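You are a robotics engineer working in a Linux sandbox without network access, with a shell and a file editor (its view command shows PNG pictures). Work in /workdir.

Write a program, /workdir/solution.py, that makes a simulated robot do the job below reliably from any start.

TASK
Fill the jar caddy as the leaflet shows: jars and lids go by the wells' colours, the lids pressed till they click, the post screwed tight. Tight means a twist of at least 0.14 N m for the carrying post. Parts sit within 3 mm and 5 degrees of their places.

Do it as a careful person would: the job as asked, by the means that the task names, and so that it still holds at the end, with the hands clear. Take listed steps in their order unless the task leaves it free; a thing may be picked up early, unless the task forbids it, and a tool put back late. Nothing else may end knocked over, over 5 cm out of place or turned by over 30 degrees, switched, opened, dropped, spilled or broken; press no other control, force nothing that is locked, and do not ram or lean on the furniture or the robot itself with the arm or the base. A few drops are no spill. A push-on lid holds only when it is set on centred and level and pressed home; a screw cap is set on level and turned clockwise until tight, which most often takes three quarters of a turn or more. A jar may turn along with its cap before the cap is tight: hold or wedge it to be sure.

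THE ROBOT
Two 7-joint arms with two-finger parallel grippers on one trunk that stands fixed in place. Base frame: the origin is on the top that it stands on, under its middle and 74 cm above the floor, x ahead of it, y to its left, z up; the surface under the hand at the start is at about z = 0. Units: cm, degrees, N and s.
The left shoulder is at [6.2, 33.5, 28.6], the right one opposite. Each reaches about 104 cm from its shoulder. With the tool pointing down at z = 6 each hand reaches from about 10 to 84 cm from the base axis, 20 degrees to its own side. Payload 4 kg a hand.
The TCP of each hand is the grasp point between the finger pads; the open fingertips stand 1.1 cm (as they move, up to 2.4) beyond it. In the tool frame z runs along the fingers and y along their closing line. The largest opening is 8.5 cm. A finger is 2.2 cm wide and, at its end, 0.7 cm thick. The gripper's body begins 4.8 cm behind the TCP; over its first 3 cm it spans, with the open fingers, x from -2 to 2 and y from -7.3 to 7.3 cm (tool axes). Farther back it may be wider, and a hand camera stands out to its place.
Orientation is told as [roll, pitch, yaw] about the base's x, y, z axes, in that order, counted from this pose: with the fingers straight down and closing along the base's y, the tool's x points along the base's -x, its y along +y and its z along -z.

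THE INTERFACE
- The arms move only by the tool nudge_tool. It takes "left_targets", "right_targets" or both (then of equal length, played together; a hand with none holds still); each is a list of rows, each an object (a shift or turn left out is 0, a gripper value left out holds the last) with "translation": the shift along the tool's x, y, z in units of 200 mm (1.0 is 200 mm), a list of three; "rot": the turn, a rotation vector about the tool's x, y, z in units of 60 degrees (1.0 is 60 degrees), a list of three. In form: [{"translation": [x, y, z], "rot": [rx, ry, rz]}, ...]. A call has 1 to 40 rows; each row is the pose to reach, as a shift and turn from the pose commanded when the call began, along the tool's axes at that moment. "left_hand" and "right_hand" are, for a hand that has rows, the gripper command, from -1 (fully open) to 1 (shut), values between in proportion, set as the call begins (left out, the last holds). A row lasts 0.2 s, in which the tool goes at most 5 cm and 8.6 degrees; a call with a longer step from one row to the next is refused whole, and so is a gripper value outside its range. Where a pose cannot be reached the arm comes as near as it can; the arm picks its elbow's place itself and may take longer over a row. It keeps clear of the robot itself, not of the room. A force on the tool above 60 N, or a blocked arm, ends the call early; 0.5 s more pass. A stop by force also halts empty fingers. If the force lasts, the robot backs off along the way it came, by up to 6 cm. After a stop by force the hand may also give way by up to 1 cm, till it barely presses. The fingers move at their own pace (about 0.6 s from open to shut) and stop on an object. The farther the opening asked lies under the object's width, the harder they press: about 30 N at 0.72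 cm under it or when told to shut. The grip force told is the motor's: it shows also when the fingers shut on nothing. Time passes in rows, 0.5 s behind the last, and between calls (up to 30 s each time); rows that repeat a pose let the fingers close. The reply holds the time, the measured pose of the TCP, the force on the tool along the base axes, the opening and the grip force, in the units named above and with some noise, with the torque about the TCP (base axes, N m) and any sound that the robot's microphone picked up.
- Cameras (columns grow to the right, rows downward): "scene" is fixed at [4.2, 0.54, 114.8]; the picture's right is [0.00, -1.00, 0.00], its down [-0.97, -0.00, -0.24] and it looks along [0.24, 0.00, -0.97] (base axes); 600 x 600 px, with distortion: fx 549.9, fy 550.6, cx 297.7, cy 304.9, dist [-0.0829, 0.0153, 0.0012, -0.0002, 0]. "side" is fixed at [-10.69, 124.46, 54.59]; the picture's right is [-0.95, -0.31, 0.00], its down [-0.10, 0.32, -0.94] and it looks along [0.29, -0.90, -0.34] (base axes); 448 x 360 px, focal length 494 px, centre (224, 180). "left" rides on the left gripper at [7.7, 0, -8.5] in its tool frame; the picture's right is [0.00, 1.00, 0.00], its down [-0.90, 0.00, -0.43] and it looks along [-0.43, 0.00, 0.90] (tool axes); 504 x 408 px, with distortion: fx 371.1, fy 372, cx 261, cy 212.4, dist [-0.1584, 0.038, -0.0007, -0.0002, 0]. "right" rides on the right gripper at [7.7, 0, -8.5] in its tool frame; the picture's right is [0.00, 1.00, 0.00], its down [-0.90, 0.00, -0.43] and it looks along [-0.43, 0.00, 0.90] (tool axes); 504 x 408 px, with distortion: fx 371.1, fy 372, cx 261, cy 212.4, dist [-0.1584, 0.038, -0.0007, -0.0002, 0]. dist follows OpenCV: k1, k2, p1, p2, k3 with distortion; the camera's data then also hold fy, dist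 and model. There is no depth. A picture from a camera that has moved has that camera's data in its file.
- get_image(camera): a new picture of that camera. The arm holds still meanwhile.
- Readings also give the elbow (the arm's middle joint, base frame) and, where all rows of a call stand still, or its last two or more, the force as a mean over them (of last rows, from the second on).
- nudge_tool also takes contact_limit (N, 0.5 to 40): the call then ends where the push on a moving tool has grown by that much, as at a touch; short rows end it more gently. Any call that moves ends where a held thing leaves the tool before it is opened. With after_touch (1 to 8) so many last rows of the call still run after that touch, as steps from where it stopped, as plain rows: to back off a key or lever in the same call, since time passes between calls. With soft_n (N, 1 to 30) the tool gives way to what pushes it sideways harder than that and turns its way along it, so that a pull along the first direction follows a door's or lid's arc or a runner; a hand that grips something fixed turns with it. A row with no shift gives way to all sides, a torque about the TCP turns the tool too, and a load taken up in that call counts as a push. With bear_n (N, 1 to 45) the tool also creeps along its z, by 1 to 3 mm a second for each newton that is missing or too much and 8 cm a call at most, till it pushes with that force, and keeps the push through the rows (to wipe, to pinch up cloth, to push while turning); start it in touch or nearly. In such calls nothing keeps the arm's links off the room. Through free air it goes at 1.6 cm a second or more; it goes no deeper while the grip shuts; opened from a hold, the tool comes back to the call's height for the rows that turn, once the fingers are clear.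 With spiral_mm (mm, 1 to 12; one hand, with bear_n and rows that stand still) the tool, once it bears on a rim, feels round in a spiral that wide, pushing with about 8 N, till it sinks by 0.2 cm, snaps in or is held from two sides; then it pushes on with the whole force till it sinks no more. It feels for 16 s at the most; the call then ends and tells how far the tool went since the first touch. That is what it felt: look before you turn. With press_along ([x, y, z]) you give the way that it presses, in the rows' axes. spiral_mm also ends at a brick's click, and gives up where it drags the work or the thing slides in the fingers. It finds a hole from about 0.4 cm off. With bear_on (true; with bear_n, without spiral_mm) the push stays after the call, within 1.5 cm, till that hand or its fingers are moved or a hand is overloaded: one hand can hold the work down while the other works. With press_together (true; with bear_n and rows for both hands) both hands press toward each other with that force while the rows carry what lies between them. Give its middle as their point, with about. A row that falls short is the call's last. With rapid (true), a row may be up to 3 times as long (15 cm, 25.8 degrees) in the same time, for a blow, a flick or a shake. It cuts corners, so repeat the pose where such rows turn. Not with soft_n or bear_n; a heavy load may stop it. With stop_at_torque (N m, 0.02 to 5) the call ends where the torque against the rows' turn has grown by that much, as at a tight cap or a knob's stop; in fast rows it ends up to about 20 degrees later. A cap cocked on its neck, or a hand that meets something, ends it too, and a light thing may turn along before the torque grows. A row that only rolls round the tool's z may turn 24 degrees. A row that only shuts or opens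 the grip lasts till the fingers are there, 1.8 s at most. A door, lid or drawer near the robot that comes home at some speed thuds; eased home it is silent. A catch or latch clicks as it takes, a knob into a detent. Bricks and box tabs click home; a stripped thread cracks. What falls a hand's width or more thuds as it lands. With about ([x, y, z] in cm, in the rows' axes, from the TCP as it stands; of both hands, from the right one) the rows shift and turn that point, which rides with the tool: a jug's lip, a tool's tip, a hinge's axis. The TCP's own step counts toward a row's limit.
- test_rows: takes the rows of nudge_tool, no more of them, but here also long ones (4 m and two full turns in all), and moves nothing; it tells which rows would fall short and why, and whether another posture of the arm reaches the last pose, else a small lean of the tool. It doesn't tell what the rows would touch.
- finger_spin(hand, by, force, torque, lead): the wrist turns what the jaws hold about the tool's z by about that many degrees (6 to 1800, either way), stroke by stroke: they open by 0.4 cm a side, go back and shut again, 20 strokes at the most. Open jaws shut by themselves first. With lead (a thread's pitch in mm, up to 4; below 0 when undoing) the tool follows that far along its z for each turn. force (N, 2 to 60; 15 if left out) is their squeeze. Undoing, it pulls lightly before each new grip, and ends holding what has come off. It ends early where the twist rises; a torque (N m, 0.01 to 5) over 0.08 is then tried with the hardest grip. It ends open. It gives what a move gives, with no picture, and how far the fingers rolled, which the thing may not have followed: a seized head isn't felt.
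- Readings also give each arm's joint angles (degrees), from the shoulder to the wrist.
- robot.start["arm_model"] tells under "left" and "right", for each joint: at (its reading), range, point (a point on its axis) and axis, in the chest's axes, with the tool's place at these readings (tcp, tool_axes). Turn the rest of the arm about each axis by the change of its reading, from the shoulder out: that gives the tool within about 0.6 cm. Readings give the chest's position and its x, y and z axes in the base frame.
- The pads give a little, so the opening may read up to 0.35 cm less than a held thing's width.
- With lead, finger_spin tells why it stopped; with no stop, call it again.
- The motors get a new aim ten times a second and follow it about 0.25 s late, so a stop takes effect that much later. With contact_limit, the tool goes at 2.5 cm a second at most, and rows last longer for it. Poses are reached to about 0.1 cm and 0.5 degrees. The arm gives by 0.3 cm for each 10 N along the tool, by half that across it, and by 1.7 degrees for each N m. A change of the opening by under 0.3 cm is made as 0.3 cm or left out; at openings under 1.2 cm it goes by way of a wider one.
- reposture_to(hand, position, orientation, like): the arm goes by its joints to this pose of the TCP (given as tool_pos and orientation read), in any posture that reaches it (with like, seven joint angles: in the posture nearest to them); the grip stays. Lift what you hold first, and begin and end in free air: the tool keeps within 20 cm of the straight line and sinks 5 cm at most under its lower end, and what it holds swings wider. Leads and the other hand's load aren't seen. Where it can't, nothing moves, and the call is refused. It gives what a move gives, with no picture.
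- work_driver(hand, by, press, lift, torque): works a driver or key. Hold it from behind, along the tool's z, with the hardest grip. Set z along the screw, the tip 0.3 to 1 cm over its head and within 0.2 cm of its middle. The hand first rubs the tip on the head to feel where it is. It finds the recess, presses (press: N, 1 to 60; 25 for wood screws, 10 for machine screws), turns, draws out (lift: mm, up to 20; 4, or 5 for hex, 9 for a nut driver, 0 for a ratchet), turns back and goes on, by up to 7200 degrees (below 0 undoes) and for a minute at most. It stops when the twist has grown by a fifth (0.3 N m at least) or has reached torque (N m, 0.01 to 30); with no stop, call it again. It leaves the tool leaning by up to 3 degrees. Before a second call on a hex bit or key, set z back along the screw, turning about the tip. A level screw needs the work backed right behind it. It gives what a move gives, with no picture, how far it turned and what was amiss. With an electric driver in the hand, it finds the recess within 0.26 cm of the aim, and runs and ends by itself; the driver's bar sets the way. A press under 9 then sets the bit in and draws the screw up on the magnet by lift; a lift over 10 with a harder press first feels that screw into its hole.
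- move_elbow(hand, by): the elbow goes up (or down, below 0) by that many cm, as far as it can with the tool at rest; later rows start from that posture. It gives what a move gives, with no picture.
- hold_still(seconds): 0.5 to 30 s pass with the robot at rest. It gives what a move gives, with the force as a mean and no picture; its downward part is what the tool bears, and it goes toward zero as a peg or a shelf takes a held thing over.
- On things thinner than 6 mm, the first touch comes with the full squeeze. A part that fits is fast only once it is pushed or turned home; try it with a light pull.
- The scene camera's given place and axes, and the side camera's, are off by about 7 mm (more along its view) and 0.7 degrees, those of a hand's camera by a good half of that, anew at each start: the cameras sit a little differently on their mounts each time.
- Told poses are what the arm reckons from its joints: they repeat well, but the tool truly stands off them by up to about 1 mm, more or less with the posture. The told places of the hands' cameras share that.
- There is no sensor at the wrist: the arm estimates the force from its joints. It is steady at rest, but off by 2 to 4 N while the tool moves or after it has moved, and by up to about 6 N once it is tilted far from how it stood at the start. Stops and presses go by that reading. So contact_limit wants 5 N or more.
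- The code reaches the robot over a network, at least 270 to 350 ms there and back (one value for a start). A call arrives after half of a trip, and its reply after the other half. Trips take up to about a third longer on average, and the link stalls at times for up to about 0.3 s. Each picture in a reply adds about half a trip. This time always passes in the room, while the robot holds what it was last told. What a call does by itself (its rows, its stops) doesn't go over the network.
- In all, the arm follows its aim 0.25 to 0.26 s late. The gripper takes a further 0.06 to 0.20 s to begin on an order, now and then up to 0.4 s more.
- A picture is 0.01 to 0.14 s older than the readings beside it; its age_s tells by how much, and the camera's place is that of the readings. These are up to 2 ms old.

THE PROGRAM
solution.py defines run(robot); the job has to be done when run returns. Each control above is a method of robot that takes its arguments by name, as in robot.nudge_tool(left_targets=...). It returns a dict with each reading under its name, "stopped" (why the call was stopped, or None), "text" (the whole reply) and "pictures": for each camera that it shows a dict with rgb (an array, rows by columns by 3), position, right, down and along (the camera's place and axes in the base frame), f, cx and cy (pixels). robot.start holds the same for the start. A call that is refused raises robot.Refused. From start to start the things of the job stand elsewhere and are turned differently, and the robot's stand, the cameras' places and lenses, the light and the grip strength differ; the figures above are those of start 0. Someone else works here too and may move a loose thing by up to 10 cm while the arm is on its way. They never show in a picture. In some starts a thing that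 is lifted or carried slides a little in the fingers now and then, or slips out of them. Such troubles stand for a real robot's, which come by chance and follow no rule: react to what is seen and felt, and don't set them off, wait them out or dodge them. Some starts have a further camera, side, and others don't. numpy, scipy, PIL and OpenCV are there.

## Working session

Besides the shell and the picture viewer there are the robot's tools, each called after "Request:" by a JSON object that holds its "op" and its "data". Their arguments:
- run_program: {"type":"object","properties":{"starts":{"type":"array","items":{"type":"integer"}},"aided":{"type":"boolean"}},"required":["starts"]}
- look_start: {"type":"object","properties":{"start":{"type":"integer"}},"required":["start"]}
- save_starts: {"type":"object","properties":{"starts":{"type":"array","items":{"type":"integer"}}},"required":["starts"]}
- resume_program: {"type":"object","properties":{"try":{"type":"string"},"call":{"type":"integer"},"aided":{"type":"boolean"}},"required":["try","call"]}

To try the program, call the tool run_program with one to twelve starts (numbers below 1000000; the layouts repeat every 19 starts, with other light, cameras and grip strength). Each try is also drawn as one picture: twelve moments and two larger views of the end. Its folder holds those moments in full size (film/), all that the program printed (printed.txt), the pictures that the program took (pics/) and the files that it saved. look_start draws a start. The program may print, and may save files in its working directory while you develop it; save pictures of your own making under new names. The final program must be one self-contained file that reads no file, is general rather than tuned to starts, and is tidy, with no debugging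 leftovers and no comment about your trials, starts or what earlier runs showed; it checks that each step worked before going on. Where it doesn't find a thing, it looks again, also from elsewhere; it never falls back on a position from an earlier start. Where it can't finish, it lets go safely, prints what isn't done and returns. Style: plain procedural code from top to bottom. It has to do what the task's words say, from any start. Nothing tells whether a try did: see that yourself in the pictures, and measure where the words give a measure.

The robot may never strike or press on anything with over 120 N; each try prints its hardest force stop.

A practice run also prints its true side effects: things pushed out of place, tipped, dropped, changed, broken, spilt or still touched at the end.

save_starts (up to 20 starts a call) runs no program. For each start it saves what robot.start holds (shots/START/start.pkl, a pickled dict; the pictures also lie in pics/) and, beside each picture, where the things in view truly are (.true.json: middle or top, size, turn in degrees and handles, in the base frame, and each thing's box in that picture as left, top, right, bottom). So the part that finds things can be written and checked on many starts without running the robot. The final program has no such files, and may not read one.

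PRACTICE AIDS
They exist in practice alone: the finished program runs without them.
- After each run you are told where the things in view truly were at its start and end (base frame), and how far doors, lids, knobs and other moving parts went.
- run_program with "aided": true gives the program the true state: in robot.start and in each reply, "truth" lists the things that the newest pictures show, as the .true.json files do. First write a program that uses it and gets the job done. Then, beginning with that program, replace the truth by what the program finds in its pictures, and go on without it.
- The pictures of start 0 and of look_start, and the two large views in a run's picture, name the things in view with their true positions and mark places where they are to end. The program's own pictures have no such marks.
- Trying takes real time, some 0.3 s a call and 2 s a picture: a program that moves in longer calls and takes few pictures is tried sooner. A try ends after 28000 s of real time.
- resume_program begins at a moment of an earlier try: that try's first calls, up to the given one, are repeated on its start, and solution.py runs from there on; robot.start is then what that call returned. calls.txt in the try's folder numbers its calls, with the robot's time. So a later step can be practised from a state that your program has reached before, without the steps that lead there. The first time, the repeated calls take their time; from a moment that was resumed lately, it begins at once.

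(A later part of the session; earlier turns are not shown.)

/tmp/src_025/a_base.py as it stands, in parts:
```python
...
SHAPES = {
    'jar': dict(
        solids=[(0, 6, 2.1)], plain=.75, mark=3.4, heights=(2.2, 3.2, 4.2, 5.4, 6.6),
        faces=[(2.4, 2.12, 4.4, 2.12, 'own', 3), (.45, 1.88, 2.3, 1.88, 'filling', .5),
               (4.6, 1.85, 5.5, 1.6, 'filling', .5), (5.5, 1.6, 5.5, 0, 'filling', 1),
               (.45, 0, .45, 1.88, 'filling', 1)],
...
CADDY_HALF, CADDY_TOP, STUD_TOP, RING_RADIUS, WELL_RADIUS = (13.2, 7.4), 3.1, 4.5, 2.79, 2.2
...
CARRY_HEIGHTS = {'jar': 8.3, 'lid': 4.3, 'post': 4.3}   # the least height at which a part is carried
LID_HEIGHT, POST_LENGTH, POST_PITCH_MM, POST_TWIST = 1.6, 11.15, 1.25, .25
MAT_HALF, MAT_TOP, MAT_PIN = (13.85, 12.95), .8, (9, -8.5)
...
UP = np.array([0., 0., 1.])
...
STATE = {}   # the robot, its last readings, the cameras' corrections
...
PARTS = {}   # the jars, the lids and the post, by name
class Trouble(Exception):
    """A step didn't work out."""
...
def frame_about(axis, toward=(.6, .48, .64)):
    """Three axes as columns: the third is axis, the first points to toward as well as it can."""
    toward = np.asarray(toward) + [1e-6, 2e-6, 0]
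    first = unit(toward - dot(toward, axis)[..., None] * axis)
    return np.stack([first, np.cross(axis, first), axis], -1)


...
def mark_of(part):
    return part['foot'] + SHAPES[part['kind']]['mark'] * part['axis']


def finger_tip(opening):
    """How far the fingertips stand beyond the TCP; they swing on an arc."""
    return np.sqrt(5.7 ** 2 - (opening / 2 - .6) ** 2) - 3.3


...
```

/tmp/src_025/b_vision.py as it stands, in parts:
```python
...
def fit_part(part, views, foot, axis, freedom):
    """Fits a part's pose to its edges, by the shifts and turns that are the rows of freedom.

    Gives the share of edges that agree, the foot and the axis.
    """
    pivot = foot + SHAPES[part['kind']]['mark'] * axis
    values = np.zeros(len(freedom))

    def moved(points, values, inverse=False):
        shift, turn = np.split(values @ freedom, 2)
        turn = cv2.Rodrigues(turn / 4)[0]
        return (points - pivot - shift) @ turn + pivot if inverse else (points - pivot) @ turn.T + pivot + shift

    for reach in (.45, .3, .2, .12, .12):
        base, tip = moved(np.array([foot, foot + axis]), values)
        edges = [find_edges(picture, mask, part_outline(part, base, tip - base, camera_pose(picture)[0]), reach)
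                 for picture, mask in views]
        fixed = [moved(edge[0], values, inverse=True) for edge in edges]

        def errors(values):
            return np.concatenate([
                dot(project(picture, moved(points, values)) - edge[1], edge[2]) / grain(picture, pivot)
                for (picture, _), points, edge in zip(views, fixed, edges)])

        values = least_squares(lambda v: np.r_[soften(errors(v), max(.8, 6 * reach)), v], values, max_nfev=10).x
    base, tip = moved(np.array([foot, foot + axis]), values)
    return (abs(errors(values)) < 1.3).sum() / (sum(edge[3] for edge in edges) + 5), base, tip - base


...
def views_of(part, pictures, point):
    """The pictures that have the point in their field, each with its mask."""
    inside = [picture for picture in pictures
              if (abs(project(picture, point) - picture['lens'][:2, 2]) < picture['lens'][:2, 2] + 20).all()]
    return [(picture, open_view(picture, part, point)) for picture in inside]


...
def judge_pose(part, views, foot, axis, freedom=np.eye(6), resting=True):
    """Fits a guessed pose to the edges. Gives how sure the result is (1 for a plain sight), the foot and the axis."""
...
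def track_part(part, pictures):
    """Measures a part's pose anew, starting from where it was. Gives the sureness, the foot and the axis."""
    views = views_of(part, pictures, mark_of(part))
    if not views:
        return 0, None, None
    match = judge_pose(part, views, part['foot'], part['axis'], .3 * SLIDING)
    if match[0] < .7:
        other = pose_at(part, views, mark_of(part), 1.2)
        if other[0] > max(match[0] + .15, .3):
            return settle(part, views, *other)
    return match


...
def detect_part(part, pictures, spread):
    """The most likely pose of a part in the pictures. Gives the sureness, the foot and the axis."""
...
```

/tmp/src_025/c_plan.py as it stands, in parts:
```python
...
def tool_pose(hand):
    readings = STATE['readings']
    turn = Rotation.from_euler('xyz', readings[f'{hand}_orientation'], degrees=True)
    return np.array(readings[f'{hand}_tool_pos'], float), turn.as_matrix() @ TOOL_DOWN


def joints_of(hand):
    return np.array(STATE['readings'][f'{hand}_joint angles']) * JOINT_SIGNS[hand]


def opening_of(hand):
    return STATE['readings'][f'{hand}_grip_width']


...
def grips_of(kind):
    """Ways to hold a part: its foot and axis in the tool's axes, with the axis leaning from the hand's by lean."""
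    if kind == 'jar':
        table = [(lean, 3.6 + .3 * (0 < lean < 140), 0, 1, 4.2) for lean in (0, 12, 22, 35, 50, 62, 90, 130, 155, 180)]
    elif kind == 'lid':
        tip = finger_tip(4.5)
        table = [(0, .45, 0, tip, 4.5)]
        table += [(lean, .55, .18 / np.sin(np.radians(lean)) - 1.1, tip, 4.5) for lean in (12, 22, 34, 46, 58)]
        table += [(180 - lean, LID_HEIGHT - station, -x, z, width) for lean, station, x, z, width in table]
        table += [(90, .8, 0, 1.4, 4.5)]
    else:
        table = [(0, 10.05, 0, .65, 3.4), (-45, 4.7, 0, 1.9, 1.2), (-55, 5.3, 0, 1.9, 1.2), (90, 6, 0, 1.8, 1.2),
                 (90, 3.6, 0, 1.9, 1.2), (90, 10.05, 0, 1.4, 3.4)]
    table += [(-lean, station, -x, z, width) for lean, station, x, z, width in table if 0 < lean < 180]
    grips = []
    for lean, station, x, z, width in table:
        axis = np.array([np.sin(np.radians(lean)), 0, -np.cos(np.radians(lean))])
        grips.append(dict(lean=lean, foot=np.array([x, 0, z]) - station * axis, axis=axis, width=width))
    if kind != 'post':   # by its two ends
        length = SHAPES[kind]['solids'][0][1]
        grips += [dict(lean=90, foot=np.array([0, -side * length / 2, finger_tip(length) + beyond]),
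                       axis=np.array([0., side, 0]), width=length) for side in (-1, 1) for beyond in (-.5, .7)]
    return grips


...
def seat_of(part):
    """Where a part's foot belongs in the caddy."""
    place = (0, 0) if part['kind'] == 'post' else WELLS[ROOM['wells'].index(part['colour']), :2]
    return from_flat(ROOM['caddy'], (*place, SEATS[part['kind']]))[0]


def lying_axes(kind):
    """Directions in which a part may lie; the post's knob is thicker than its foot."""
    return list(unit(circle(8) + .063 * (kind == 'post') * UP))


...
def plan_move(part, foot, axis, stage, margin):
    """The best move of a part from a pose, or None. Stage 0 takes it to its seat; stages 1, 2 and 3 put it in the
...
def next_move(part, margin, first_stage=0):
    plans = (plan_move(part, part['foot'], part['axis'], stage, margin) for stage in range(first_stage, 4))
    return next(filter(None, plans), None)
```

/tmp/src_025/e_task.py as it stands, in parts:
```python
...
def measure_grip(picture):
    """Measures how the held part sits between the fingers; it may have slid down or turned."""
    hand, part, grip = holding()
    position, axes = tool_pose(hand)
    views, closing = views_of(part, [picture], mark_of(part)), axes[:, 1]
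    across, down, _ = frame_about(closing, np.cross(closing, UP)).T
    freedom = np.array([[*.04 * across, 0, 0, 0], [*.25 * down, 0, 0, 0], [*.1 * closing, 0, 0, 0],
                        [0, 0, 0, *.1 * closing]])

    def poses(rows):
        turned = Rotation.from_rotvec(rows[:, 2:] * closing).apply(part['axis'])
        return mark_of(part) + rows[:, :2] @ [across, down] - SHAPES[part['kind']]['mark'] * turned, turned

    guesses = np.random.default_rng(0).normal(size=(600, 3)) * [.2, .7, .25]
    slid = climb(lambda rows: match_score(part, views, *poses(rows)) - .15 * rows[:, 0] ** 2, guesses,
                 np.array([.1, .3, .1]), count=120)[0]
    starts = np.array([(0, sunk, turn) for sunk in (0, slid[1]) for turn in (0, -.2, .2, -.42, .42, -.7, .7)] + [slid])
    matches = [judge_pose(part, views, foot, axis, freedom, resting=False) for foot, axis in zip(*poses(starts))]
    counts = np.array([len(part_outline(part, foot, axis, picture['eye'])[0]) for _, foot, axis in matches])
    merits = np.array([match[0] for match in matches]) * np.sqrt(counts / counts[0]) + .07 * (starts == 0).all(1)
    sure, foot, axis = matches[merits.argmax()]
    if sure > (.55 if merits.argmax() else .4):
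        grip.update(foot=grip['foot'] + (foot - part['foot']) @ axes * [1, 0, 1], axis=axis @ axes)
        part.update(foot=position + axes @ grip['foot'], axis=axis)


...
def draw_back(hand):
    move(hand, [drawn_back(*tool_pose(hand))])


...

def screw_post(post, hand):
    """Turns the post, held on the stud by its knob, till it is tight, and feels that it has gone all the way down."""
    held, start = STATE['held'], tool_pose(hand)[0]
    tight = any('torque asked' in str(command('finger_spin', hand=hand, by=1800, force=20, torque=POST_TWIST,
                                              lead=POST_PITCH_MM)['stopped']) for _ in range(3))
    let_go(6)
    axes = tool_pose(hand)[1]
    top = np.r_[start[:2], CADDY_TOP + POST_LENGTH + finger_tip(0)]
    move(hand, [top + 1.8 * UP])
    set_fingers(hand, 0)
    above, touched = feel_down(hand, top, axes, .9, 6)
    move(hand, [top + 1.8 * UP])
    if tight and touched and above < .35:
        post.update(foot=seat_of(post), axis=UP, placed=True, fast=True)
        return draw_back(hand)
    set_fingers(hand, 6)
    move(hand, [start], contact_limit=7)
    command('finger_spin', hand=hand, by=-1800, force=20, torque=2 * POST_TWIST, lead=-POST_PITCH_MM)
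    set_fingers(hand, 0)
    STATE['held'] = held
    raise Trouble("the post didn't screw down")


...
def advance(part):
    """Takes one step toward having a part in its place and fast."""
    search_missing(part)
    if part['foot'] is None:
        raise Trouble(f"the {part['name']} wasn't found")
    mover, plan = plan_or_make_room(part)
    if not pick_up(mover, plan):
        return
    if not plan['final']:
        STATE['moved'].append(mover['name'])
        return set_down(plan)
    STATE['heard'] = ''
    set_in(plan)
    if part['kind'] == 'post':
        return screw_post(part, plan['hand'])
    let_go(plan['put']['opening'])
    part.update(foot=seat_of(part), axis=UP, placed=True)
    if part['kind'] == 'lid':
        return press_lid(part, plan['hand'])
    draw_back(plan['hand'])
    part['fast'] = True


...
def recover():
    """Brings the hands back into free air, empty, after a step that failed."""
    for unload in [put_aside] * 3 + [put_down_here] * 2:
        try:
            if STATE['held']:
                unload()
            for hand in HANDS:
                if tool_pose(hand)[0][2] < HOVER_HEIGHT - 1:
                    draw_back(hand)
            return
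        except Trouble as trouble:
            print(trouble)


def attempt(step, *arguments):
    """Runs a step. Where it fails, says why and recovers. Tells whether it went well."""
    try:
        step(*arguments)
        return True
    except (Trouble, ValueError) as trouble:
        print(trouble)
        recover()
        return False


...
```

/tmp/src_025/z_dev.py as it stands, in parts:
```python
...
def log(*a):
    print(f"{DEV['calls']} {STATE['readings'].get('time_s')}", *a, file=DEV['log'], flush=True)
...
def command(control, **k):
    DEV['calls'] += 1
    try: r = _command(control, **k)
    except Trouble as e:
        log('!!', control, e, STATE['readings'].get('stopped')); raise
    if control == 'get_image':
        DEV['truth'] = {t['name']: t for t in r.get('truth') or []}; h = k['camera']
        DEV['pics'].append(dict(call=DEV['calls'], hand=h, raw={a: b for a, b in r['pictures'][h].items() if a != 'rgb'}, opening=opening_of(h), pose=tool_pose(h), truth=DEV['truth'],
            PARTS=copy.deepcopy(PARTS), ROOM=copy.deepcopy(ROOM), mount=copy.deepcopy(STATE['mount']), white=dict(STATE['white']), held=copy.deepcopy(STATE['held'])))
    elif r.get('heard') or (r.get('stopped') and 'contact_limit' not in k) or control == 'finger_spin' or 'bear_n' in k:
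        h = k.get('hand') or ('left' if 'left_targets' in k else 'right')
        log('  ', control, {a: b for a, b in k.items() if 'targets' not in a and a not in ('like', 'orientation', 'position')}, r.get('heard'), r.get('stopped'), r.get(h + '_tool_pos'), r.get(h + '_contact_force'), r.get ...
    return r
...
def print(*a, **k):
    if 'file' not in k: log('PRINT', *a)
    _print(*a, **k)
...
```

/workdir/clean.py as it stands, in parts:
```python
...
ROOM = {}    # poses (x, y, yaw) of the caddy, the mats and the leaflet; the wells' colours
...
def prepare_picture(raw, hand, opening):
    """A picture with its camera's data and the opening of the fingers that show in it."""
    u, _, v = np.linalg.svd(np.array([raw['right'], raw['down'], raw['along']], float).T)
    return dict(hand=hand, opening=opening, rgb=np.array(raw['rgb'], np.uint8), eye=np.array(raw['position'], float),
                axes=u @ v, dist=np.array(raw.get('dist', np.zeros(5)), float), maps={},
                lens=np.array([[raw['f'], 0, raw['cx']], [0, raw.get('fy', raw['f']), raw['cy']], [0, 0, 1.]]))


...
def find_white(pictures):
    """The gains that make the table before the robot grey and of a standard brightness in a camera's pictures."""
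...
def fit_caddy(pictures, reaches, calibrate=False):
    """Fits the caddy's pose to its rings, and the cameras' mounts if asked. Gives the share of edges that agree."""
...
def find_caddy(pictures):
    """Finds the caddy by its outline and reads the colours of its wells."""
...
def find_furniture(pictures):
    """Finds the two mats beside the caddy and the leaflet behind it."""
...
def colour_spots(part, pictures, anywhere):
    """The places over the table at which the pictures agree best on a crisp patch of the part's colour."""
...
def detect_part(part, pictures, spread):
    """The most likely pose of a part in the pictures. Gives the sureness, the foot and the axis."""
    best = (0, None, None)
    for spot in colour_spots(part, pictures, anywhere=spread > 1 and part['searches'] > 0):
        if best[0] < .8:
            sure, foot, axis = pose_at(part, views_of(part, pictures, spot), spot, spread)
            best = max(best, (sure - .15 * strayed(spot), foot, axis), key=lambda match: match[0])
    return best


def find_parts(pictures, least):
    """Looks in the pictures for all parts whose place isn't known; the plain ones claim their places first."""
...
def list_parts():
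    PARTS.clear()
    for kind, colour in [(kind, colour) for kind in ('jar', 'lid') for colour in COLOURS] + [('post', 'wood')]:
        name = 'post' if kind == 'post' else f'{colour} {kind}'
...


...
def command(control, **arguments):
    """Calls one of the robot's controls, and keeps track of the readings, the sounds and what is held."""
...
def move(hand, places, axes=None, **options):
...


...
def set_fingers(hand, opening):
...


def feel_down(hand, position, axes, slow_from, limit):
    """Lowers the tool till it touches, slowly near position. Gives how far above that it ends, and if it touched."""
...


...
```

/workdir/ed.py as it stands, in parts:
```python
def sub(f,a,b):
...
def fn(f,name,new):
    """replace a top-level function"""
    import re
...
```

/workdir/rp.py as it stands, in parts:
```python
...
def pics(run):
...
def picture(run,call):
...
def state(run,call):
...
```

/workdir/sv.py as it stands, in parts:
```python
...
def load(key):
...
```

```bash
cd /workdir && cat > solution.py <<'E'
def run(robot):
    print('\n'.join(l for l in robot.start['text'].split('\n') if not l.startswith(('left', 'chest')) and 'joint' not in l)[:1500])
    robot.get_image(camera='right')
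E
```

```text
(no output)
```

Request:
{"op": "resume_program", "data": {"try": "025_start20417", "call": 409}}

```text
start 20417: the program ran to its end; ended at 1100 s after 1 calls; force stops 0; side effects: none; picture: runs/027_start20417/film.png
truly, at the start (base frame, cm): jar caddy middle [38.9, 7.6, 2.3], turned 69.0 degrees; caper jar middle [34.5, 49.4, 3.8], turned 42.0 degrees; pistachio jar middle [48.9, 39.6, 3.8], turned -171.0 degrees; lemon zest jar middle [23.7, 49.8, 3.8], turned -2.0 degrees; chilli jar middle [39.6, 29.4, 3.8], turned -168.0 degrees; garlic jar middle [23.9, 41.4, 3.8], turned -71.0 degrees; pepper jar middle [46.8, 31.0, 3.8], turned 7.0 degrees; salt jar middle [42.4, 39.7, 3.8], turned -150.0 degrees; cumin jar middle [19.1, 29.3, 3.0], turned -162.0 degrees; teal lid middle [39.1, -34.5, 1.6], turned -119.0 degrees; green lid middle [24.8, -35.1, 1.5], turned 135.0 degrees; yellow lid middle [49.4, -24.0, 1.6], turned 20.0 degrees; red lid middle [21.9, -9.2, 1.2], turned -106.0 degrees; purple lid middle [46.4, -16.5, 1.6], turned 75.0 degrees; black lid middle [32.1, -13.0, 1.6], turned -40.0 degrees; blue lid middle [11.8, -21.4, 0.8], turned -69.0 degrees
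truly, at the end (base frame, cm): jar caddy middle [38.9, 7.6, 2.3], turned 69.0 degrees; caper jar middle [31.7, 0.0, 4.3], turned -48.0 degrees; pistachio jar middle [34.0, 6.0, 4.3], turned 113.0 degrees; lemon zest jar middle [36.3, 12.0, 4.3], turned -138.0 degrees; chilli jar middle [38.5, 18.0, 4.3], turned 133.0 degrees; garlic jar middle [39.3, -2.8, 4.3], turned -41.0 degrees; pepper jar middle [41.7, 3.2, 4.3], turned -9.0 degrees; salt jar middle [43.9, 9.2, 4.3], turned -174.0 degrees; cumin jar middle [46.2, 15.2, 4.3], turned -72.0 degrees; teal lid middle [31.7, 0.0, 7.1], turned -43.0 degrees; green lid middle [34.0, 6.0, 7.1], turned 140.0 degrees; yellow lid middle [36.3, 12.0, 7.1], turned 20.0 degrees; red lid middle [38.5, 18.0, 7.1], turned -140.0 degrees; purple lid middle [39.3, -2.8, 7.1], turned 86.0 degrees; black lid middle [41.7, 3.2, 7.1], turned -40.0 degrees; blue lid middle [43.9, 9.2, 7.1], turned 95.0 degrees
time_s: 1099.6
right_tool_pos: [38.88, 7.61, 13.97]
right_orientation: [-0.3, -0.3, 10.1]
right_contact_force: [0.4, 2.0, 0.4]
right_mean force: [0.61, 1.78, 0.06]
right_ft_torque: [-0.3, -0.08, 0.04]
right_grip_width: 5.12
right_finger_force: 0.0
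right_elbow: [7.99, 8.0, 38.1]
fingers rolled: 404.0
strokes: 8
```

Request:
{"op": "resume_program", "data": {"try": "025_start20417", "call": 410}}

```text
start 20417: the program ran to its end; ended at 1118 s after 1 calls; force stops 0; side effects: pc post is still touched; picture: runs/028_start20417/film.png
truly, at the start (base frame, cm): jar caddy middle [38.9, 7.6, 2.3], turned 69.0 degrees; caper jar middle [34.5, 49.4, 3.8], turned 42.0 degrees; pistachio jar middle [48.9, 39.6, 3.8], turned -171.0 degrees; lemon zest jar middle [23.7, 49.8, 3.8], turned -2.0 degrees; chilli jar middle [39.6, 29.4, 3.8], turned -168.0 degrees; garlic jar middle [23.9, 41.4, 3.8], turned -71.0 degrees; pepper jar middle [46.8, 31.0, 3.8], turned 7.0 degrees; salt jar middle [42.4, 39.7, 3.8], turned -150.0 degrees; cumin jar middle [19.1, 29.3, 3.0], turned -162.0 degrees; teal lid middle [39.1, -34.5, 1.6], turned -119.0 degrees; green lid middle [24.8, -35.1, 1.5], turned 135.0 degrees; yellow lid middle [49.4, -24.0, 1.6], turned 20.0 degrees; red lid middle [21.9, -9.2, 1.2], turned -106.0 degrees; purple lid middle [46.4, -16.5, 1.6], turned 75.0 degrees; black lid middle [32.1, -13.0, 1.6], turned -40.0 degrees; blue lid middle [11.8, -21.4, 0.8], turned -69.0 degrees
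truly, at the end (base frame, cm): jar caddy middle [39.1, 7.9, 2.3], turned 69.0 degrees; caper jar middle [31.9, 0.3, 4.3], turned -48.0 degrees; pistachio jar middle [34.2, 6.3, 4.3], turned 113.0 degrees; lemon zest jar middle [36.5, 12.3, 4.3], turned -138.0 degrees; chilli jar middle [38.7, 18.2, 4.3], turned 132.0 degrees; garlic jar middle [39.5, -2.5, 4.3], turned -41.0 degrees; pepper jar middle [41.8, 3.5, 4.3], turned -9.0 degrees; salt jar middle [44.1, 9.4, 4.3], turned -174.0 degrees; cumin jar middle [46.4, 15.4, 4.3], turned -72.0 degrees; teal lid middle [31.9, 0.3, 7.1], turned -43.0 degrees; green lid middle [34.2, 6.3, 7.1], turned 140.0 degrees; yellow lid middle [36.5, 12.3, 7.1], turned 19.0 degrees; red lid middle [38.7, 18.2, 7.1], turned -140.0 degrees; purple lid middle [39.5, -2.5, 7.1], turned 86.0 degrees; black lid middle [41.8, 3.5, 7.1], turned -40.0 degrees; blue lid middle [44.1, 9.4, 7.1], turned 95.0 degrees
time_s: 1117.6
right_tool_pos: [36.23, 7.96, 13.18]
right_orientation: [0.0, -0.3, -169.9]
right_contact_force: [0.2, 0.3, -0.1]
right_mean force: [-0.59, 0.79, -0.82]
right_ft_torque: [0.03, 0.13, 0.14]
right_grip_width: 0.0
right_finger_force: 29.8
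right_elbow: [6.79, 1.5, 52.7]
fingers rolled: 0.0
strokes: 0
stopped: the grip shut on nothing
```

```bash
cd /workdir && cat > solution.py <<'E'
def run(robot):
    for by in (90, 120, 120, 180, 180, 240, 360, 360, 360):
        r = robot.finger_spin(hand='right', by=by, force=20, torque=.25, lead=1.25)
        print(by, *(r.get(k) for k in ('time_s', 'fingers rolled', 'strokes', 'right_tool_pos', 'right_orientation', 'right_joint angles', 'right_elbow', 'stopped')))
        if r['stopped']: break
E
```

```text
(no output)
```

Request:
{"op": "resume_program", "data": {"try": "025_start20417", "call": 407}}

```text
start 20417: the program ran to its end; ended at 1119 s after 8 calls; force stops 0; side effects: none; picture: runs/029_start20417/film.png
truly, at the start (base frame, cm): jar caddy middle [38.9, 7.6, 2.3], turned 69.0 degrees; caper jar middle [34.5, 49.4, 3.8], turned 42.0 degrees; pistachio jar middle [48.9, 39.6, 3.8], turned -171.0 degrees; lemon zest jar middle [23.7, 49.8, 3.8], turned -2.0 degrees; chilli jar middle [39.6, 29.4, 3.8], turned -168.0 degrees; garlic jar middle [23.9, 41.4, 3.8], turned -71.0 degrees; pepper jar middle [46.8, 31.0, 3.8], turned 7.0 degrees; salt jar middle [42.4, 39.7, 3.8], turned -150.0 degrees; cumin jar middle [19.1, 29.3, 3.0], turned -162.0 degrees; teal lid middle [39.1, -34.5, 1.6], turned -119.0 degrees; green lid middle [24.8, -35.1, 1.5], turned 135.0 degrees; yellow lid middle [49.4, -24.0, 1.6], turned 20.0 degrees; red lid middle [21.9, -9.2, 1.2], turned -106.0 degrees; purple lid middle [46.4, -16.5, 1.6], turned 75.0 degrees; black lid middle [32.1, -13.0, 1.6], turned -40.0 degrees; blue lid middle [11.8, -21.4, 0.8], turned -69.0 degrees
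truly, at the end (base frame, cm): jar caddy middle [38.9, 7.6, 2.3], turned 69.0 degrees; caper jar middle [31.7, 0.0, 4.3], turned -48.0 degrees; pistachio jar middle [34.0, 6.0, 4.3], turned 113.0 degrees; lemon zest jar middle [36.3, 12.0, 4.3], turned -138.0 degrees; garlic jar middle [39.3, -2.8, 4.3], turned -41.0 degrees; pepper jar middle [41.7, 3.2, 4.3], turned -9.0 degrees; salt jar middle [43.9, 9.2, 4.3], turned -174.0 degrees; cumin jar middle [46.2, 15.2, 4.3], turned -72.0 degrees; teal lid middle [31.7, 0.0, 7.1], turned -43.0 degrees; green lid middle [34.0, 6.0, 7.1], turned 140.0 degrees; yellow lid middle [36.3, 12.0, 7.1], turned 20.0 degrees; red lid middle [38.5, 18.0, 7.1], turned -140.0 degrees; purple lid middle [39.3, -2.8, 7.1], turned 86.0 degrees; black lid middle [41.7, 3.2, 7.1], turned -40.0 degrees; blue lid middle [43.9, 9.2, 7.1], turned 95.0 degrees; orange lid middle [46.2, 15.2, 7.1], turned 110.0 degrees
90 976.6 90.0 2 [38.86, 7.63, 14.42] [0.0, -0.2, -170.8] [58.0, 37.6, 12.0, 84.7, -8.6, 58.7, -34.8] [20.11, -11.41, 61.79] None
120 985.0 120.0 2 [38.9, 7.61, 14.4] [0.0, -0.1, 69.3] [72.0, 40.8, 36.5, 85.6, -26.1, 62.2, -140.7] [15.21, -6.8, 60.2] None
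120 1001.3 120.0 2 [38.88, 7.58, 14.35] [0.1, -0.2, 69.2] [70.4, 40.1, 33.6, 85.7, -24.2, 61.4, -142.2] [15.8, -7.4, 60.5] None
180 1020.0 180.0 2 [38.9, 7.63, 14.31] [0.0, -0.1, 69.3] [68.8, 39.6, 30.6, 85.5, -21.9, 60.7, -143.9] [16.42, -8.0, 60.8] None
180 1038.8 180.0 2 [38.89, 7.64, 14.28] [-0.3, -0.2, 69.0] [69.3, 39.7, 31.1, 85.8, -22.1, 60.5, -144.2] [16.2, -7.9, 60.81] None
240 1068.7 240.0 3 [38.85, 7.61, 14.28] [-0.4, 0.4, -171.0] [52.5, 37.1, 2.7, 85.5, -2.0, 56.9, -40.2] [21.89, -13.2, 62.1] None
360 1101.8 360.0 4 [38.84, 7.59, 14.22] [-1.2, 0.1, -171.2] [52.0, 36.9, 2.6, 85.9, -2.8, 56.4, -39.6] [22.01, -13.4, 62.2] None
360 1119.1 122.0 3 [38.89, 7.56, 14.17] [-0.1, -1.4, 92.4] [66.3, 38.4, 26.6, 86.9, -20.2, 58.3, -121.8] [17.1, -9.11, 61.38] the twist at the wrist rose to the torque asked for
```

```bash
cd /workdir && export OMP_NUM_THREADS=1 OPENBLAS_NUM_THREADS=1 && grep -h finger_spin runs/*/log.txt | sed -E 's/.*\} //; s/\[.*\] / /' | awk '{$NF=""; print}' | sort | uniq -c | sort -rn | head; for f in runs/*/log.txt; do grep -h finger_spin $f | awk '{s+=$NF} END{if(s) printf("%d ",s)}'; done; echo
python - <<'E'
from ed import sub,fn
E_='e_task.py'
fn(E_,'screw_post','''
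def spin_post(hand, way, twist):
    """Turns the post by its knob, on (1) or off (-1). Tells whether it got tight, or came off.

    The strokes keep to the middle of the wrist's range; toward its ends the arm would lose its posture.
    """
    for _ in range(24):
        stopped = str(command('finger_spin', hand=hand, by=way * POST_STROKE, force=20, torque=twist,
                              lead=way * POST_PITCH_MM)['stopped'])
        if 'torque asked' in stopped:
            return way > 0
        if opening_of(hand) < KNOB_WIDTH + .4:
            return way < 0 and opening_of(hand) > KNOB_WIDTH - .5
        back = -way * POST_STROKE / 2 - joints_of(hand)[6]
        command('nudge_tool', **{f'{hand}_targets': [{'rot': [0, 0, back / 60 * row / 12]} for row in range(1, 13)]})
    return False


def screw_post(post, hand):
    """Turns the post, held on the stud by its knob, till it is tight, and feels that it has gone all the way down."""
    held, start = STATE['held'], tool_pose(hand)[0]
    STATE['held'] = None
    tight = spin_post(hand, 1, POST_TWIST)
    set_fingers(hand, 6)
    axes = frame_about(-UP, tool_pose(hand)[1][:, 0])
    top = np.r_[start[:2], CADDY_TOP + POST_LENGTH + finger_tip(0)]
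    move(hand, [tool_pose(hand)[0] + 2 * UP, top + 1.8 * UP])
    set_fingers(hand, 0)
    above, touched = feel_down(hand, top, axes, .9, 6)
    move(hand, [top + 1.8 * UP])
    if tight and touched and above < .35:
        post.update(foot=seat_of(post), axis=UP, placed=True, fast=True)
        return draw_back(hand)
    if tight and touched:   # it has jammed on the way down, so it is taken off again
        set_fingers(hand, 6)
        move(hand, [start], contact_limit=7)
        if spin_post(hand, -1, 2 * POST_TWIST):
            STATE['held'] = held
    raise Trouble("the post didn't screw down")
''')
sub(E_,"""    if not plan['final']:
        STATE['moved']""","""    if is_on_stud(mover):
        return screw_post(mover, plan['hand'])
    if not plan['final']:
        STATE['moved']""")
sub(E_,"""    views, closing = views_of(part, [picture], mark_of(part)), axes[:, 1]""","""    views, closing = views_of(part, [picture], position), axes[:, 1]""")
sub(E_,"""        except Trouble as trouble:
            print(trouble)


def attempt""","""        except Exception as trouble:
            print(trouble)


def attempt""")
sub(E_,"except (Trouble, ValueError) as trouble:","except Exception as trouble:")
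sub('a_base.py',"""LID_HEIGHT, POST_LENGTH, POST_PITCH_MM, POST_TWIST = 1.6, 11.15, 1.25, .25""",
"""LID_HEIGHT, POST_LENGTH, KNOB_WIDTH = 1.6, 11.15, 3.4
POST_PITCH_MM, POST_STROKE, POST_TWIST = 1.25, 120, .25   # the twist in N m""")
C='c_plan.py'
sub(C,"""        table = [(0, 10.05, 0, .65, 3.4), (-45, 4.7, 0, 1.9, 1.2), (-55, 5.3, 0, 1.9, 1.2), (90, 6, 0, 1.8, 1.2),
                 (90, 3.6, 0, 1.9, 1.2), (90, 10.05, 0, 1.4, 3.4)]""",
"""        table = [(0, 10.05, 0, .65, KNOB_WIDTH), (-45, 4.7, 0, 1.9, 1.2), (-55, 5.3, 0, 1.9, 1.2),
                 (90, 6, 0, 1.8, 1.2), (90, 3.6, 0, 1.9, 1.2), (90, 10.05, 0, 1.4, KNOB_WIDTH)]""")
sub(C,"""def lying_axes(kind):""",'''def is_on_stud(part):
    """Whether a part is the post and stands on the stud. It may have taken the thread, so it must not be lifted."""
    return part['kind'] == 'post' and part['axis'][2] > .97 and np.linalg.norm(part['foot'] - seat_of(part)) < 1.3


def lying_axes(kind):''')
sub(C,"""    plans = (plan_move(part, part['foot'], part['axis'], stage, margin) for stage in range(first_stage, 4))""",
"""    stages = range(first_stage, 1 if is_on_stud(part) else 4)
    plans = (plan_move(part, part['foot'], part['axis'], stage, margin) for stage in stages)""")
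B='b_vision.py'
sub(B,"""    pivot = foot + SHAPES[part['kind']]['mark'] * axis
    values""","""    if not views:
        return 0, foot, axis
    pivot = foot + SHAPES[part['kind']]['mark'] * axis
    values""")
E
python build.py; cat resume.py; cat > y1.py <<'E'
# the post-on-the-stud hypothesis on logged inspection pictures, with and without the post there
from rp import *
for r in sorted(glob.glob('runs/*/log.txt')):
    run=r.split('/')[1]
    if run<'014' or not os.path.exists(f'runs/{run}/pics.pkl'): continue
    calls=[int(l.split()[0]) for l in open(r) if 'inspected' in l]; out=[]
    for c in calls[-2:]:
        ks=[k for k in pics(run) if k<=c][-3:]
        try:
            P=[picture(run,k) for k in ks]; _,d=state(run,ks[-1])
        except Exception as e: continue
        post=C.PARTS['post']; there=post['placed']; post.update(foot=None,axis=None,placed=False)
        seat=C.seat_of(post); views=C.views_of(post,P,seat+10*C.UP)
        s,f,a=C.judge_pose(post,views,seat-.3*C.UP,C.UP)
        s2=C.detect_part(post,P,1.8) if there else (0,None)
        out.append(f"{'POST' if there else 'none'} {s:.2f} {(f-seat).round(1) if there else ''} {f'old {s2[0]:.2f} {(s2[1]-seat).round(0) if s2[0] else None}' if there else ''}")
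    print(run,*out,flush=True)
E
timeout 500 python y1.py
```

```text
     13 None the twist at the wrist rose to the torque asked for 
     13 None None 
1422 1402 1430 1412 1436 1426 1416 1401 1412 1416 1412 1432 1416 
"""resume.py RUN CALL [extra hooks]: builds a solution.py that goes on from a logged picture"""
import sys,pickle,base64,subprocess
run,call=sys.argv[1],int(sys.argv[2])
subprocess.run(['python','build.py','z_dev.py']+sys.argv[3:])
d=[p for p in pickle.load(open(f'runs/{run}/pics.pkl','rb')) if p['call']==call][0]
blob=base64.b64encode(pickle.dumps({k:d[k] for k in ('PARTS','ROOM','mount','white','held')})).decode()
open('solution.py','a').write(f'''

def survey():
    import base64
    d=pickle.loads(base64.b64decode('{blob}'))
    PARTS.clear(); PARTS.update(d['PARTS']); ROOM.update(d['ROOM']); STATE.update(mount=d['mount'],white=d['white'])
    for p in PARTS.values(): p.setdefault('askew',False); p.update(searches=0)
    STATE['readings'].update(STATE['robot'].hold_still(seconds=.5))
    if d['held']:
        STATE['held']=dict(d['held'],part=PARTS[d['held']['part']['name']])
        recover()
''')
014_start0
014_start33
015_start1
015_start2
015_start3
015_start4
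015_start5
015_start6
016_start20 none 0.31   POST 0.92 [ 0.1  0.  -0.4] old 0.58 [20. 26. -1.]
016_start21 none 0.33   POST 0.91 [ 0.1 -0.  -0.4] old 0.90 [ 0. -0. -0.]
016_start26 none 0.29   POST 1.04 [-0.   0.  -0.4] old 0.44 [21. 24. -2.]
016_start30 none 0.45   none 0.42  
016_start4 none 0.30   POST 0.93 [-0.   0.1 -0.5] old 0.60 [25. 21. -2.]
016_start6 none 0.28   POST 0.97 [-0.   0.1 -0.4] old 0.65 [13.  9. -4.]
019_start4 none 0.20   POST 0.66 [ 0.   0.2 -0.5] old 0.59 [-29.  -8.  -2.]
020_start2 none 0.25   POST 0.79 [ 0.2  0.2 -0.4] old 0.67 [ -4. -23.   1.]
```

```bash
cd /workdir && export OMP_NUM_THREADS=1 OPENBLAS_NUM_THREADS=1 && grep -n "is_on_stud\|def spin_post" src/*.py | cut -c1-110; python - <<'E'
from ed import sub,fn
sub('b_vision.py',"""    best = (0, None, None)
    for spot in colour_spots(part, pictures, anywhere""","""    if part['kind'] == 'post' and part['last'] is not None:   # on the stud, its knob doesn't stand out by its colour
        foot = seat_of(part) - .3 * UP
        match = judge_pose(part, views_of(part, pictures, foot + POST_LENGTH * UP), foot, UP)
        if match[0] > .56:
            return match
    best = (0, None, None)
    for spot in colour_spots(part, pictures, anywhere""")
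E
python build.py
cat > late.py <<'E'
"""late.py RUN CALL HOOK...: a solution.py that goes on in a try of the clean build whose jars and lids are all in"""
import sys,pickle,base64,subprocess,glob,json,numpy as np
from PIL import Image
import clean as C
run=sys.argv[1]
files=sorted((f for f in glob.glob(f'runs/{run}/pics/*.png') if '/000_' not in f),key=lambda f:int(f.split('/')[-1].split('_')[0]))[:24]
try: d=pickle.load(open(f'/tmp/late_{run}.pkl','rb'))
except FileNotFoundError:
    P=[C.prepare_picture(dict(json.load(open(f[:-3]+'json')),rgb=np.array(Image.open(f).convert('RGB'))),'left' if 'left' in f else 'right',8.5) for f in files]
    C.STATE.update(mount={h:np.zeros(6) for h in C.HANDS},white={},held=None); C.list_parts(); S,close=P[:16],P[16:]
    for h in C.HANDS: C.STATE['white'][h]=C.find_white([p for p in S if p['hand']==h])
    central=[p for p in S if abs(p['eye'][1])<20]; C.find_caddy(central); C.find_furniture(S)
    C.fit_caddy(close+central[::2],(.8,.6,.4,.25,.15,.15),calibrate=True); C.find_furniture(S); C.find_parts(S,.45)
    for p in C.PARTS.values():
        if p['kind']!='post': p.update(foot=C.seat_of(p),axis=C.UP,placed=True,fast=True)
    d=dict(PARTS=C.PARTS,ROOM=C.ROOM,mount=C.STATE['mount'],white=C.STATE['white']); pickle.dump(d,open(f'/tmp/late_{run}.pkl','wb'))
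subprocess.run(['python','build.py','z_dev.py'])
open('solution.py','a').write(f'''

def survey():
    import base64
    d=pickle.loads(base64.b64decode('{base64.b64encode(pickle.dumps(d)).decode()}'))
    PARTS.clear(); PARTS.update(d['PARTS']); ROOM.update(d['ROOM']); STATE.update(mount=d['mount'],white=d['white'])
    STATE['readings'].update(STATE['robot'].hold_still(seconds=.5))
    {sys.argv[2]}
_fill = fill_with
def fill_with(kind):
    if kind == 'post': _fill(kind)
{sys.argv[3] if len(sys.argv)>3 else ''}
''')
E
sed -i "s/r.get('fingers rolled', ''))/r.get('fingers rolled', ''), *([r.get(h + '_elbow'), joints_of(h)[6], opening_of(h)] if control == 'finger_spin' else []))/" src/z_dev.py
python late.py 025_start20417 "p=PARTS['post']; p.update(foot=seat_of(p),axis=UP); lose(p); recover()" && echo built
```

```text
src/c_plan.py:225:def is_on_stud(part):
src/c_plan.py:283:    stages = range(first_stage, 1 if is_on_stud(part) else 4)
src/e_task.py:181:def spin_post(hand, way, twist):
src/e_task.py:245:    if is_on_stud(mover):
built
```

Request:
{"op": "resume_program", "data": {"try": "025_start20417", "call": 410}}

```text
start 20417: the program ran to its end; ended at 1223 s after 31 calls; force stops 0; side effects: none; picture: runs/030_start20417/film.png
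truly, at the start (base frame, cm): jar caddy middle [38.9, 7.6, 2.3], turned 69.0 degrees; caper jar middle [34.5, 49.4, 3.8], turned 42.0 degrees; pistachio jar middle [48.9, 39.6, 3.8], turned -171.0 degrees; lemon zest jar middle [23.7, 49.8, 3.8], turned -2.0 degrees; chilli jar middle [39.6, 29.4, 3.8], turned -168.0 degrees; garlic jar middle [23.9, 41.4, 3.8], turned -71.0 degrees; pepper jar middle [46.8, 31.0, 3.8], turned 7.0 degrees; salt jar middle [42.4, 39.7, 3.8], turned -150.0 degrees; cumin jar middle [19.1, 29.3, 3.0], turned -162.0 degrees; teal lid middle [39.1, -34.5, 1.6], turned -119.0 degrees; green lid middle [24.8, -35.1, 1.5], turned 135.0 degrees; yellow lid middle [49.4, -24.0, 1.6], turned 20.0 degrees; red lid middle [21.9, -9.2, 1.2], turned -106.0 degrees; purple lid middle [46.4, -16.5, 1.6], turned 75.0 degrees; black lid middle [32.1, -13.0, 1.6], turned -40.0 degrees; blue lid middle [11.8, -21.4, 0.8], turned -69.0 degrees
truly, at the end (base frame, cm): jar caddy middle [39.1, 7.9, 2.3], turned 69.0 degrees; caper jar middle [31.9, 0.3, 4.3], turned -48.0 degrees; pistachio jar middle [34.2, 6.3, 4.3], turned 113.0 degrees; lemon zest jar middle [36.5, 12.3, 4.3], turned -138.0 degrees; chilli jar middle [38.7, 18.2, 4.3], turned 132.0 degrees; garlic jar middle [39.5, -2.5, 4.3], turned -41.0 degrees; pepper jar middle [41.8, 3.5, 4.3], turned -9.0 degrees; salt jar middle [44.1, 9.4, 4.3], turned -174.0 degrees; cumin jar middle [46.4, 15.4, 4.3], turned -72.0 degrees; teal lid middle [31.9, 0.3, 7.1], turned -43.0 degrees; green lid middle [34.2, 6.3, 7.1], turned 140.0 degrees; yellow lid middle [36.5, 12.3, 7.1], turned 19.0 degrees; red lid middle [38.8, 18.2, 7.1], turned -140.0 degrees; purple lid middle [39.5, -2.5,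 7.1], turned 86.0 degrees; black lid middle [41.8, 3.5, 7.1], turned -40.0 degrees; blue lid middle [44.1, 9.4, 7.1], turned 95.0 degrees
The caddy is filled.
```

```bash
cd /workdir && r=$(ls -d runs/0*_start20417 | tail -1); echo $r; sed -E "s/\{'hand.*\} //" $r/log.txt | cut -c1-200
```

```text
runs/030_start20417
0 1118.9   LOST post [38.84  7.59 13.6 ]
8 1150.2   caddy 0.90 [ 0.2   0.24 -0.08]
8 1150.2   find [('post', array([39.03,  7.83,  3.1 ]))]
8 1150.2 PLAN post left 0 final from [39.03  7.83  3.1 ] [0. 0. 1.] room 3.6/5.6 4.1
11 1155.6   track post 1.05 [0.02 0.01 0.  ] 
16 1175.5    finger_spin None the twist at the wrist rose to the torque asked for [39.09, 7.92, 13.84] [-0.4, 0.8, 0.9] [-0.22, -0.14, -0.03] 21.0 [22.59, 24.1, 66.22] 27.4 5.12
20 1183.7   feel 0.08 True [-0.8, -1.8, 2.8]
29 1211.3   caddy 0.94 [ 0.01 -0.   -0.02]
29 1211.3   inspected
30 1223.1 PRINT The caddy is filled.
30 1223.1 END cpu 9
```

```bash
cd /workdir && ls && cat build.py && cat late.py && wc -l src/*.py
```

```text
build.py
cal0.npy
cal0.py
cal1.pkl
cal1.py
clean.py
col1.pkl
col1.py
cover.py
dl.py
ed.py
ends.py
g.py
kin.py
late.py
leaf.py
leaf2.py
lg.py
m.py
m1.py
m2.py
mem.py
mont.py
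pics
resume.py
room.pkl
rp.py
runs
shots
solution.py
src
start0
sv.py
t1.py
t10.py
t2.py
t3.py
t4.py
t5.py
t6.py
t7.py
t8.py
t9.py
u1.py
u2.py
u3.py
u4.py
u5.py
u6.py
u7.py
u8.py
v
w1.py
w10.py
w2.py
w3.py
w4.py
w5.py
w6.py
w7.py
w8.py
w9.py
world.pkl
x1.py
x2.py
x3.py
x4.py
x5.py
x6.py
x7.py
x8.py
x9.py
xlib.py
y1.py
import sys,glob
parts=sorted(glob.glob('/workdir/src/[a-y]_*.py'))
text=''.join(open(p).read() for p in parts).rstrip()+'\n'
open('/workdir/clean.py','w').write(text)
if len(sys.argv)>1:
    open('/workdir/solution.py','w').write(text+''.join(open('/workdir/src/'+a).read() for a in sys.argv[1:] if a!='final'))
"""late.py RUN CALL HOOK...: a solution.py that goes on in a try of the clean build whose jars and lids are all in"""
import sys,pickle,base64,subprocess,glob,json,numpy as np
from PIL import Image
import clean as C
run=sys.argv[1]
files=sorted((f for f in glob.glob(f'runs/{run}/pics/*.png') if '/000_' not in f),key=lambda f:int(f.split('/')[-1].split('_')[0]))[:24]
try: d=pickle.load(open(f'/tmp/late_{run}.pkl','rb'))
except FileNotFoundError:
    P=[C.prepare_picture(dict(json.load(open(f[:-3]+'json')),rgb=np.array(Image.open(f).convert('RGB'))),'left' if 'left' in f else 'right',8.5) for f in files]
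    C.STATE.update(mount={h:np.zeros(6) for h in C.HANDS},white={},held=None); C.list_parts(); S,close=P[:16],P[16:]
    for h in C.HANDS: C.STATE['white'][h]=C.find_white([p for p in S if p['hand']==h])
    central=[p for p in S if abs(p['eye'][1])<20]; C.find_caddy(central); C.find_furniture(S)
    C.fit_caddy(close+central[::2],(.8,.6,.4,.25,.15,.15),calibrate=True); C.find_furniture(S); C.find_parts(S,.45)
    for p in C.PARTS.values():
        if p['kind']!='post': p.update(foot=C.seat_of(p),axis=C.UP,placed=True,fast=True)
    d=dict(PARTS=C.PARTS,ROOM=C.ROOM,mount=C.STATE['mount'],white=C.STATE['white']); pickle.dump(d,open(f'/tmp/late_{run}.pkl','wb'))
subprocess.run(['python','build.py','z_dev.py'])
open('solution.py','a').write(f'''

def survey():
    import base64
    d=pickle.loads(base64.b64decode('{base64.b64encode(pickle.dumps(d)).decode()}'))
    PARTS.clear(); PARTS.update(d['PARTS']); ROOM.update(d['ROOM']); STATE.update(mount=d['mount'],white=d['white'])
    STATE['readings'].update(STATE['robot'].hold_still(seconds=.5))
    {sys.argv[2]}
_fill = fill_with
def fill_with(kind):
    if kind == 'post': _fill(kind)
{sys.argv[3] if len(sys.argv)>3 else ''}
''')
  195 src/a_base.py
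   58 src/arm0.py
  660 src/b_vision.py
  287 src/c_plan.py
  268 src/d_move.py
  379 src/e_task.py
   65 src/z_dev.py
   21 src/z_drop.py
 1933 total
```

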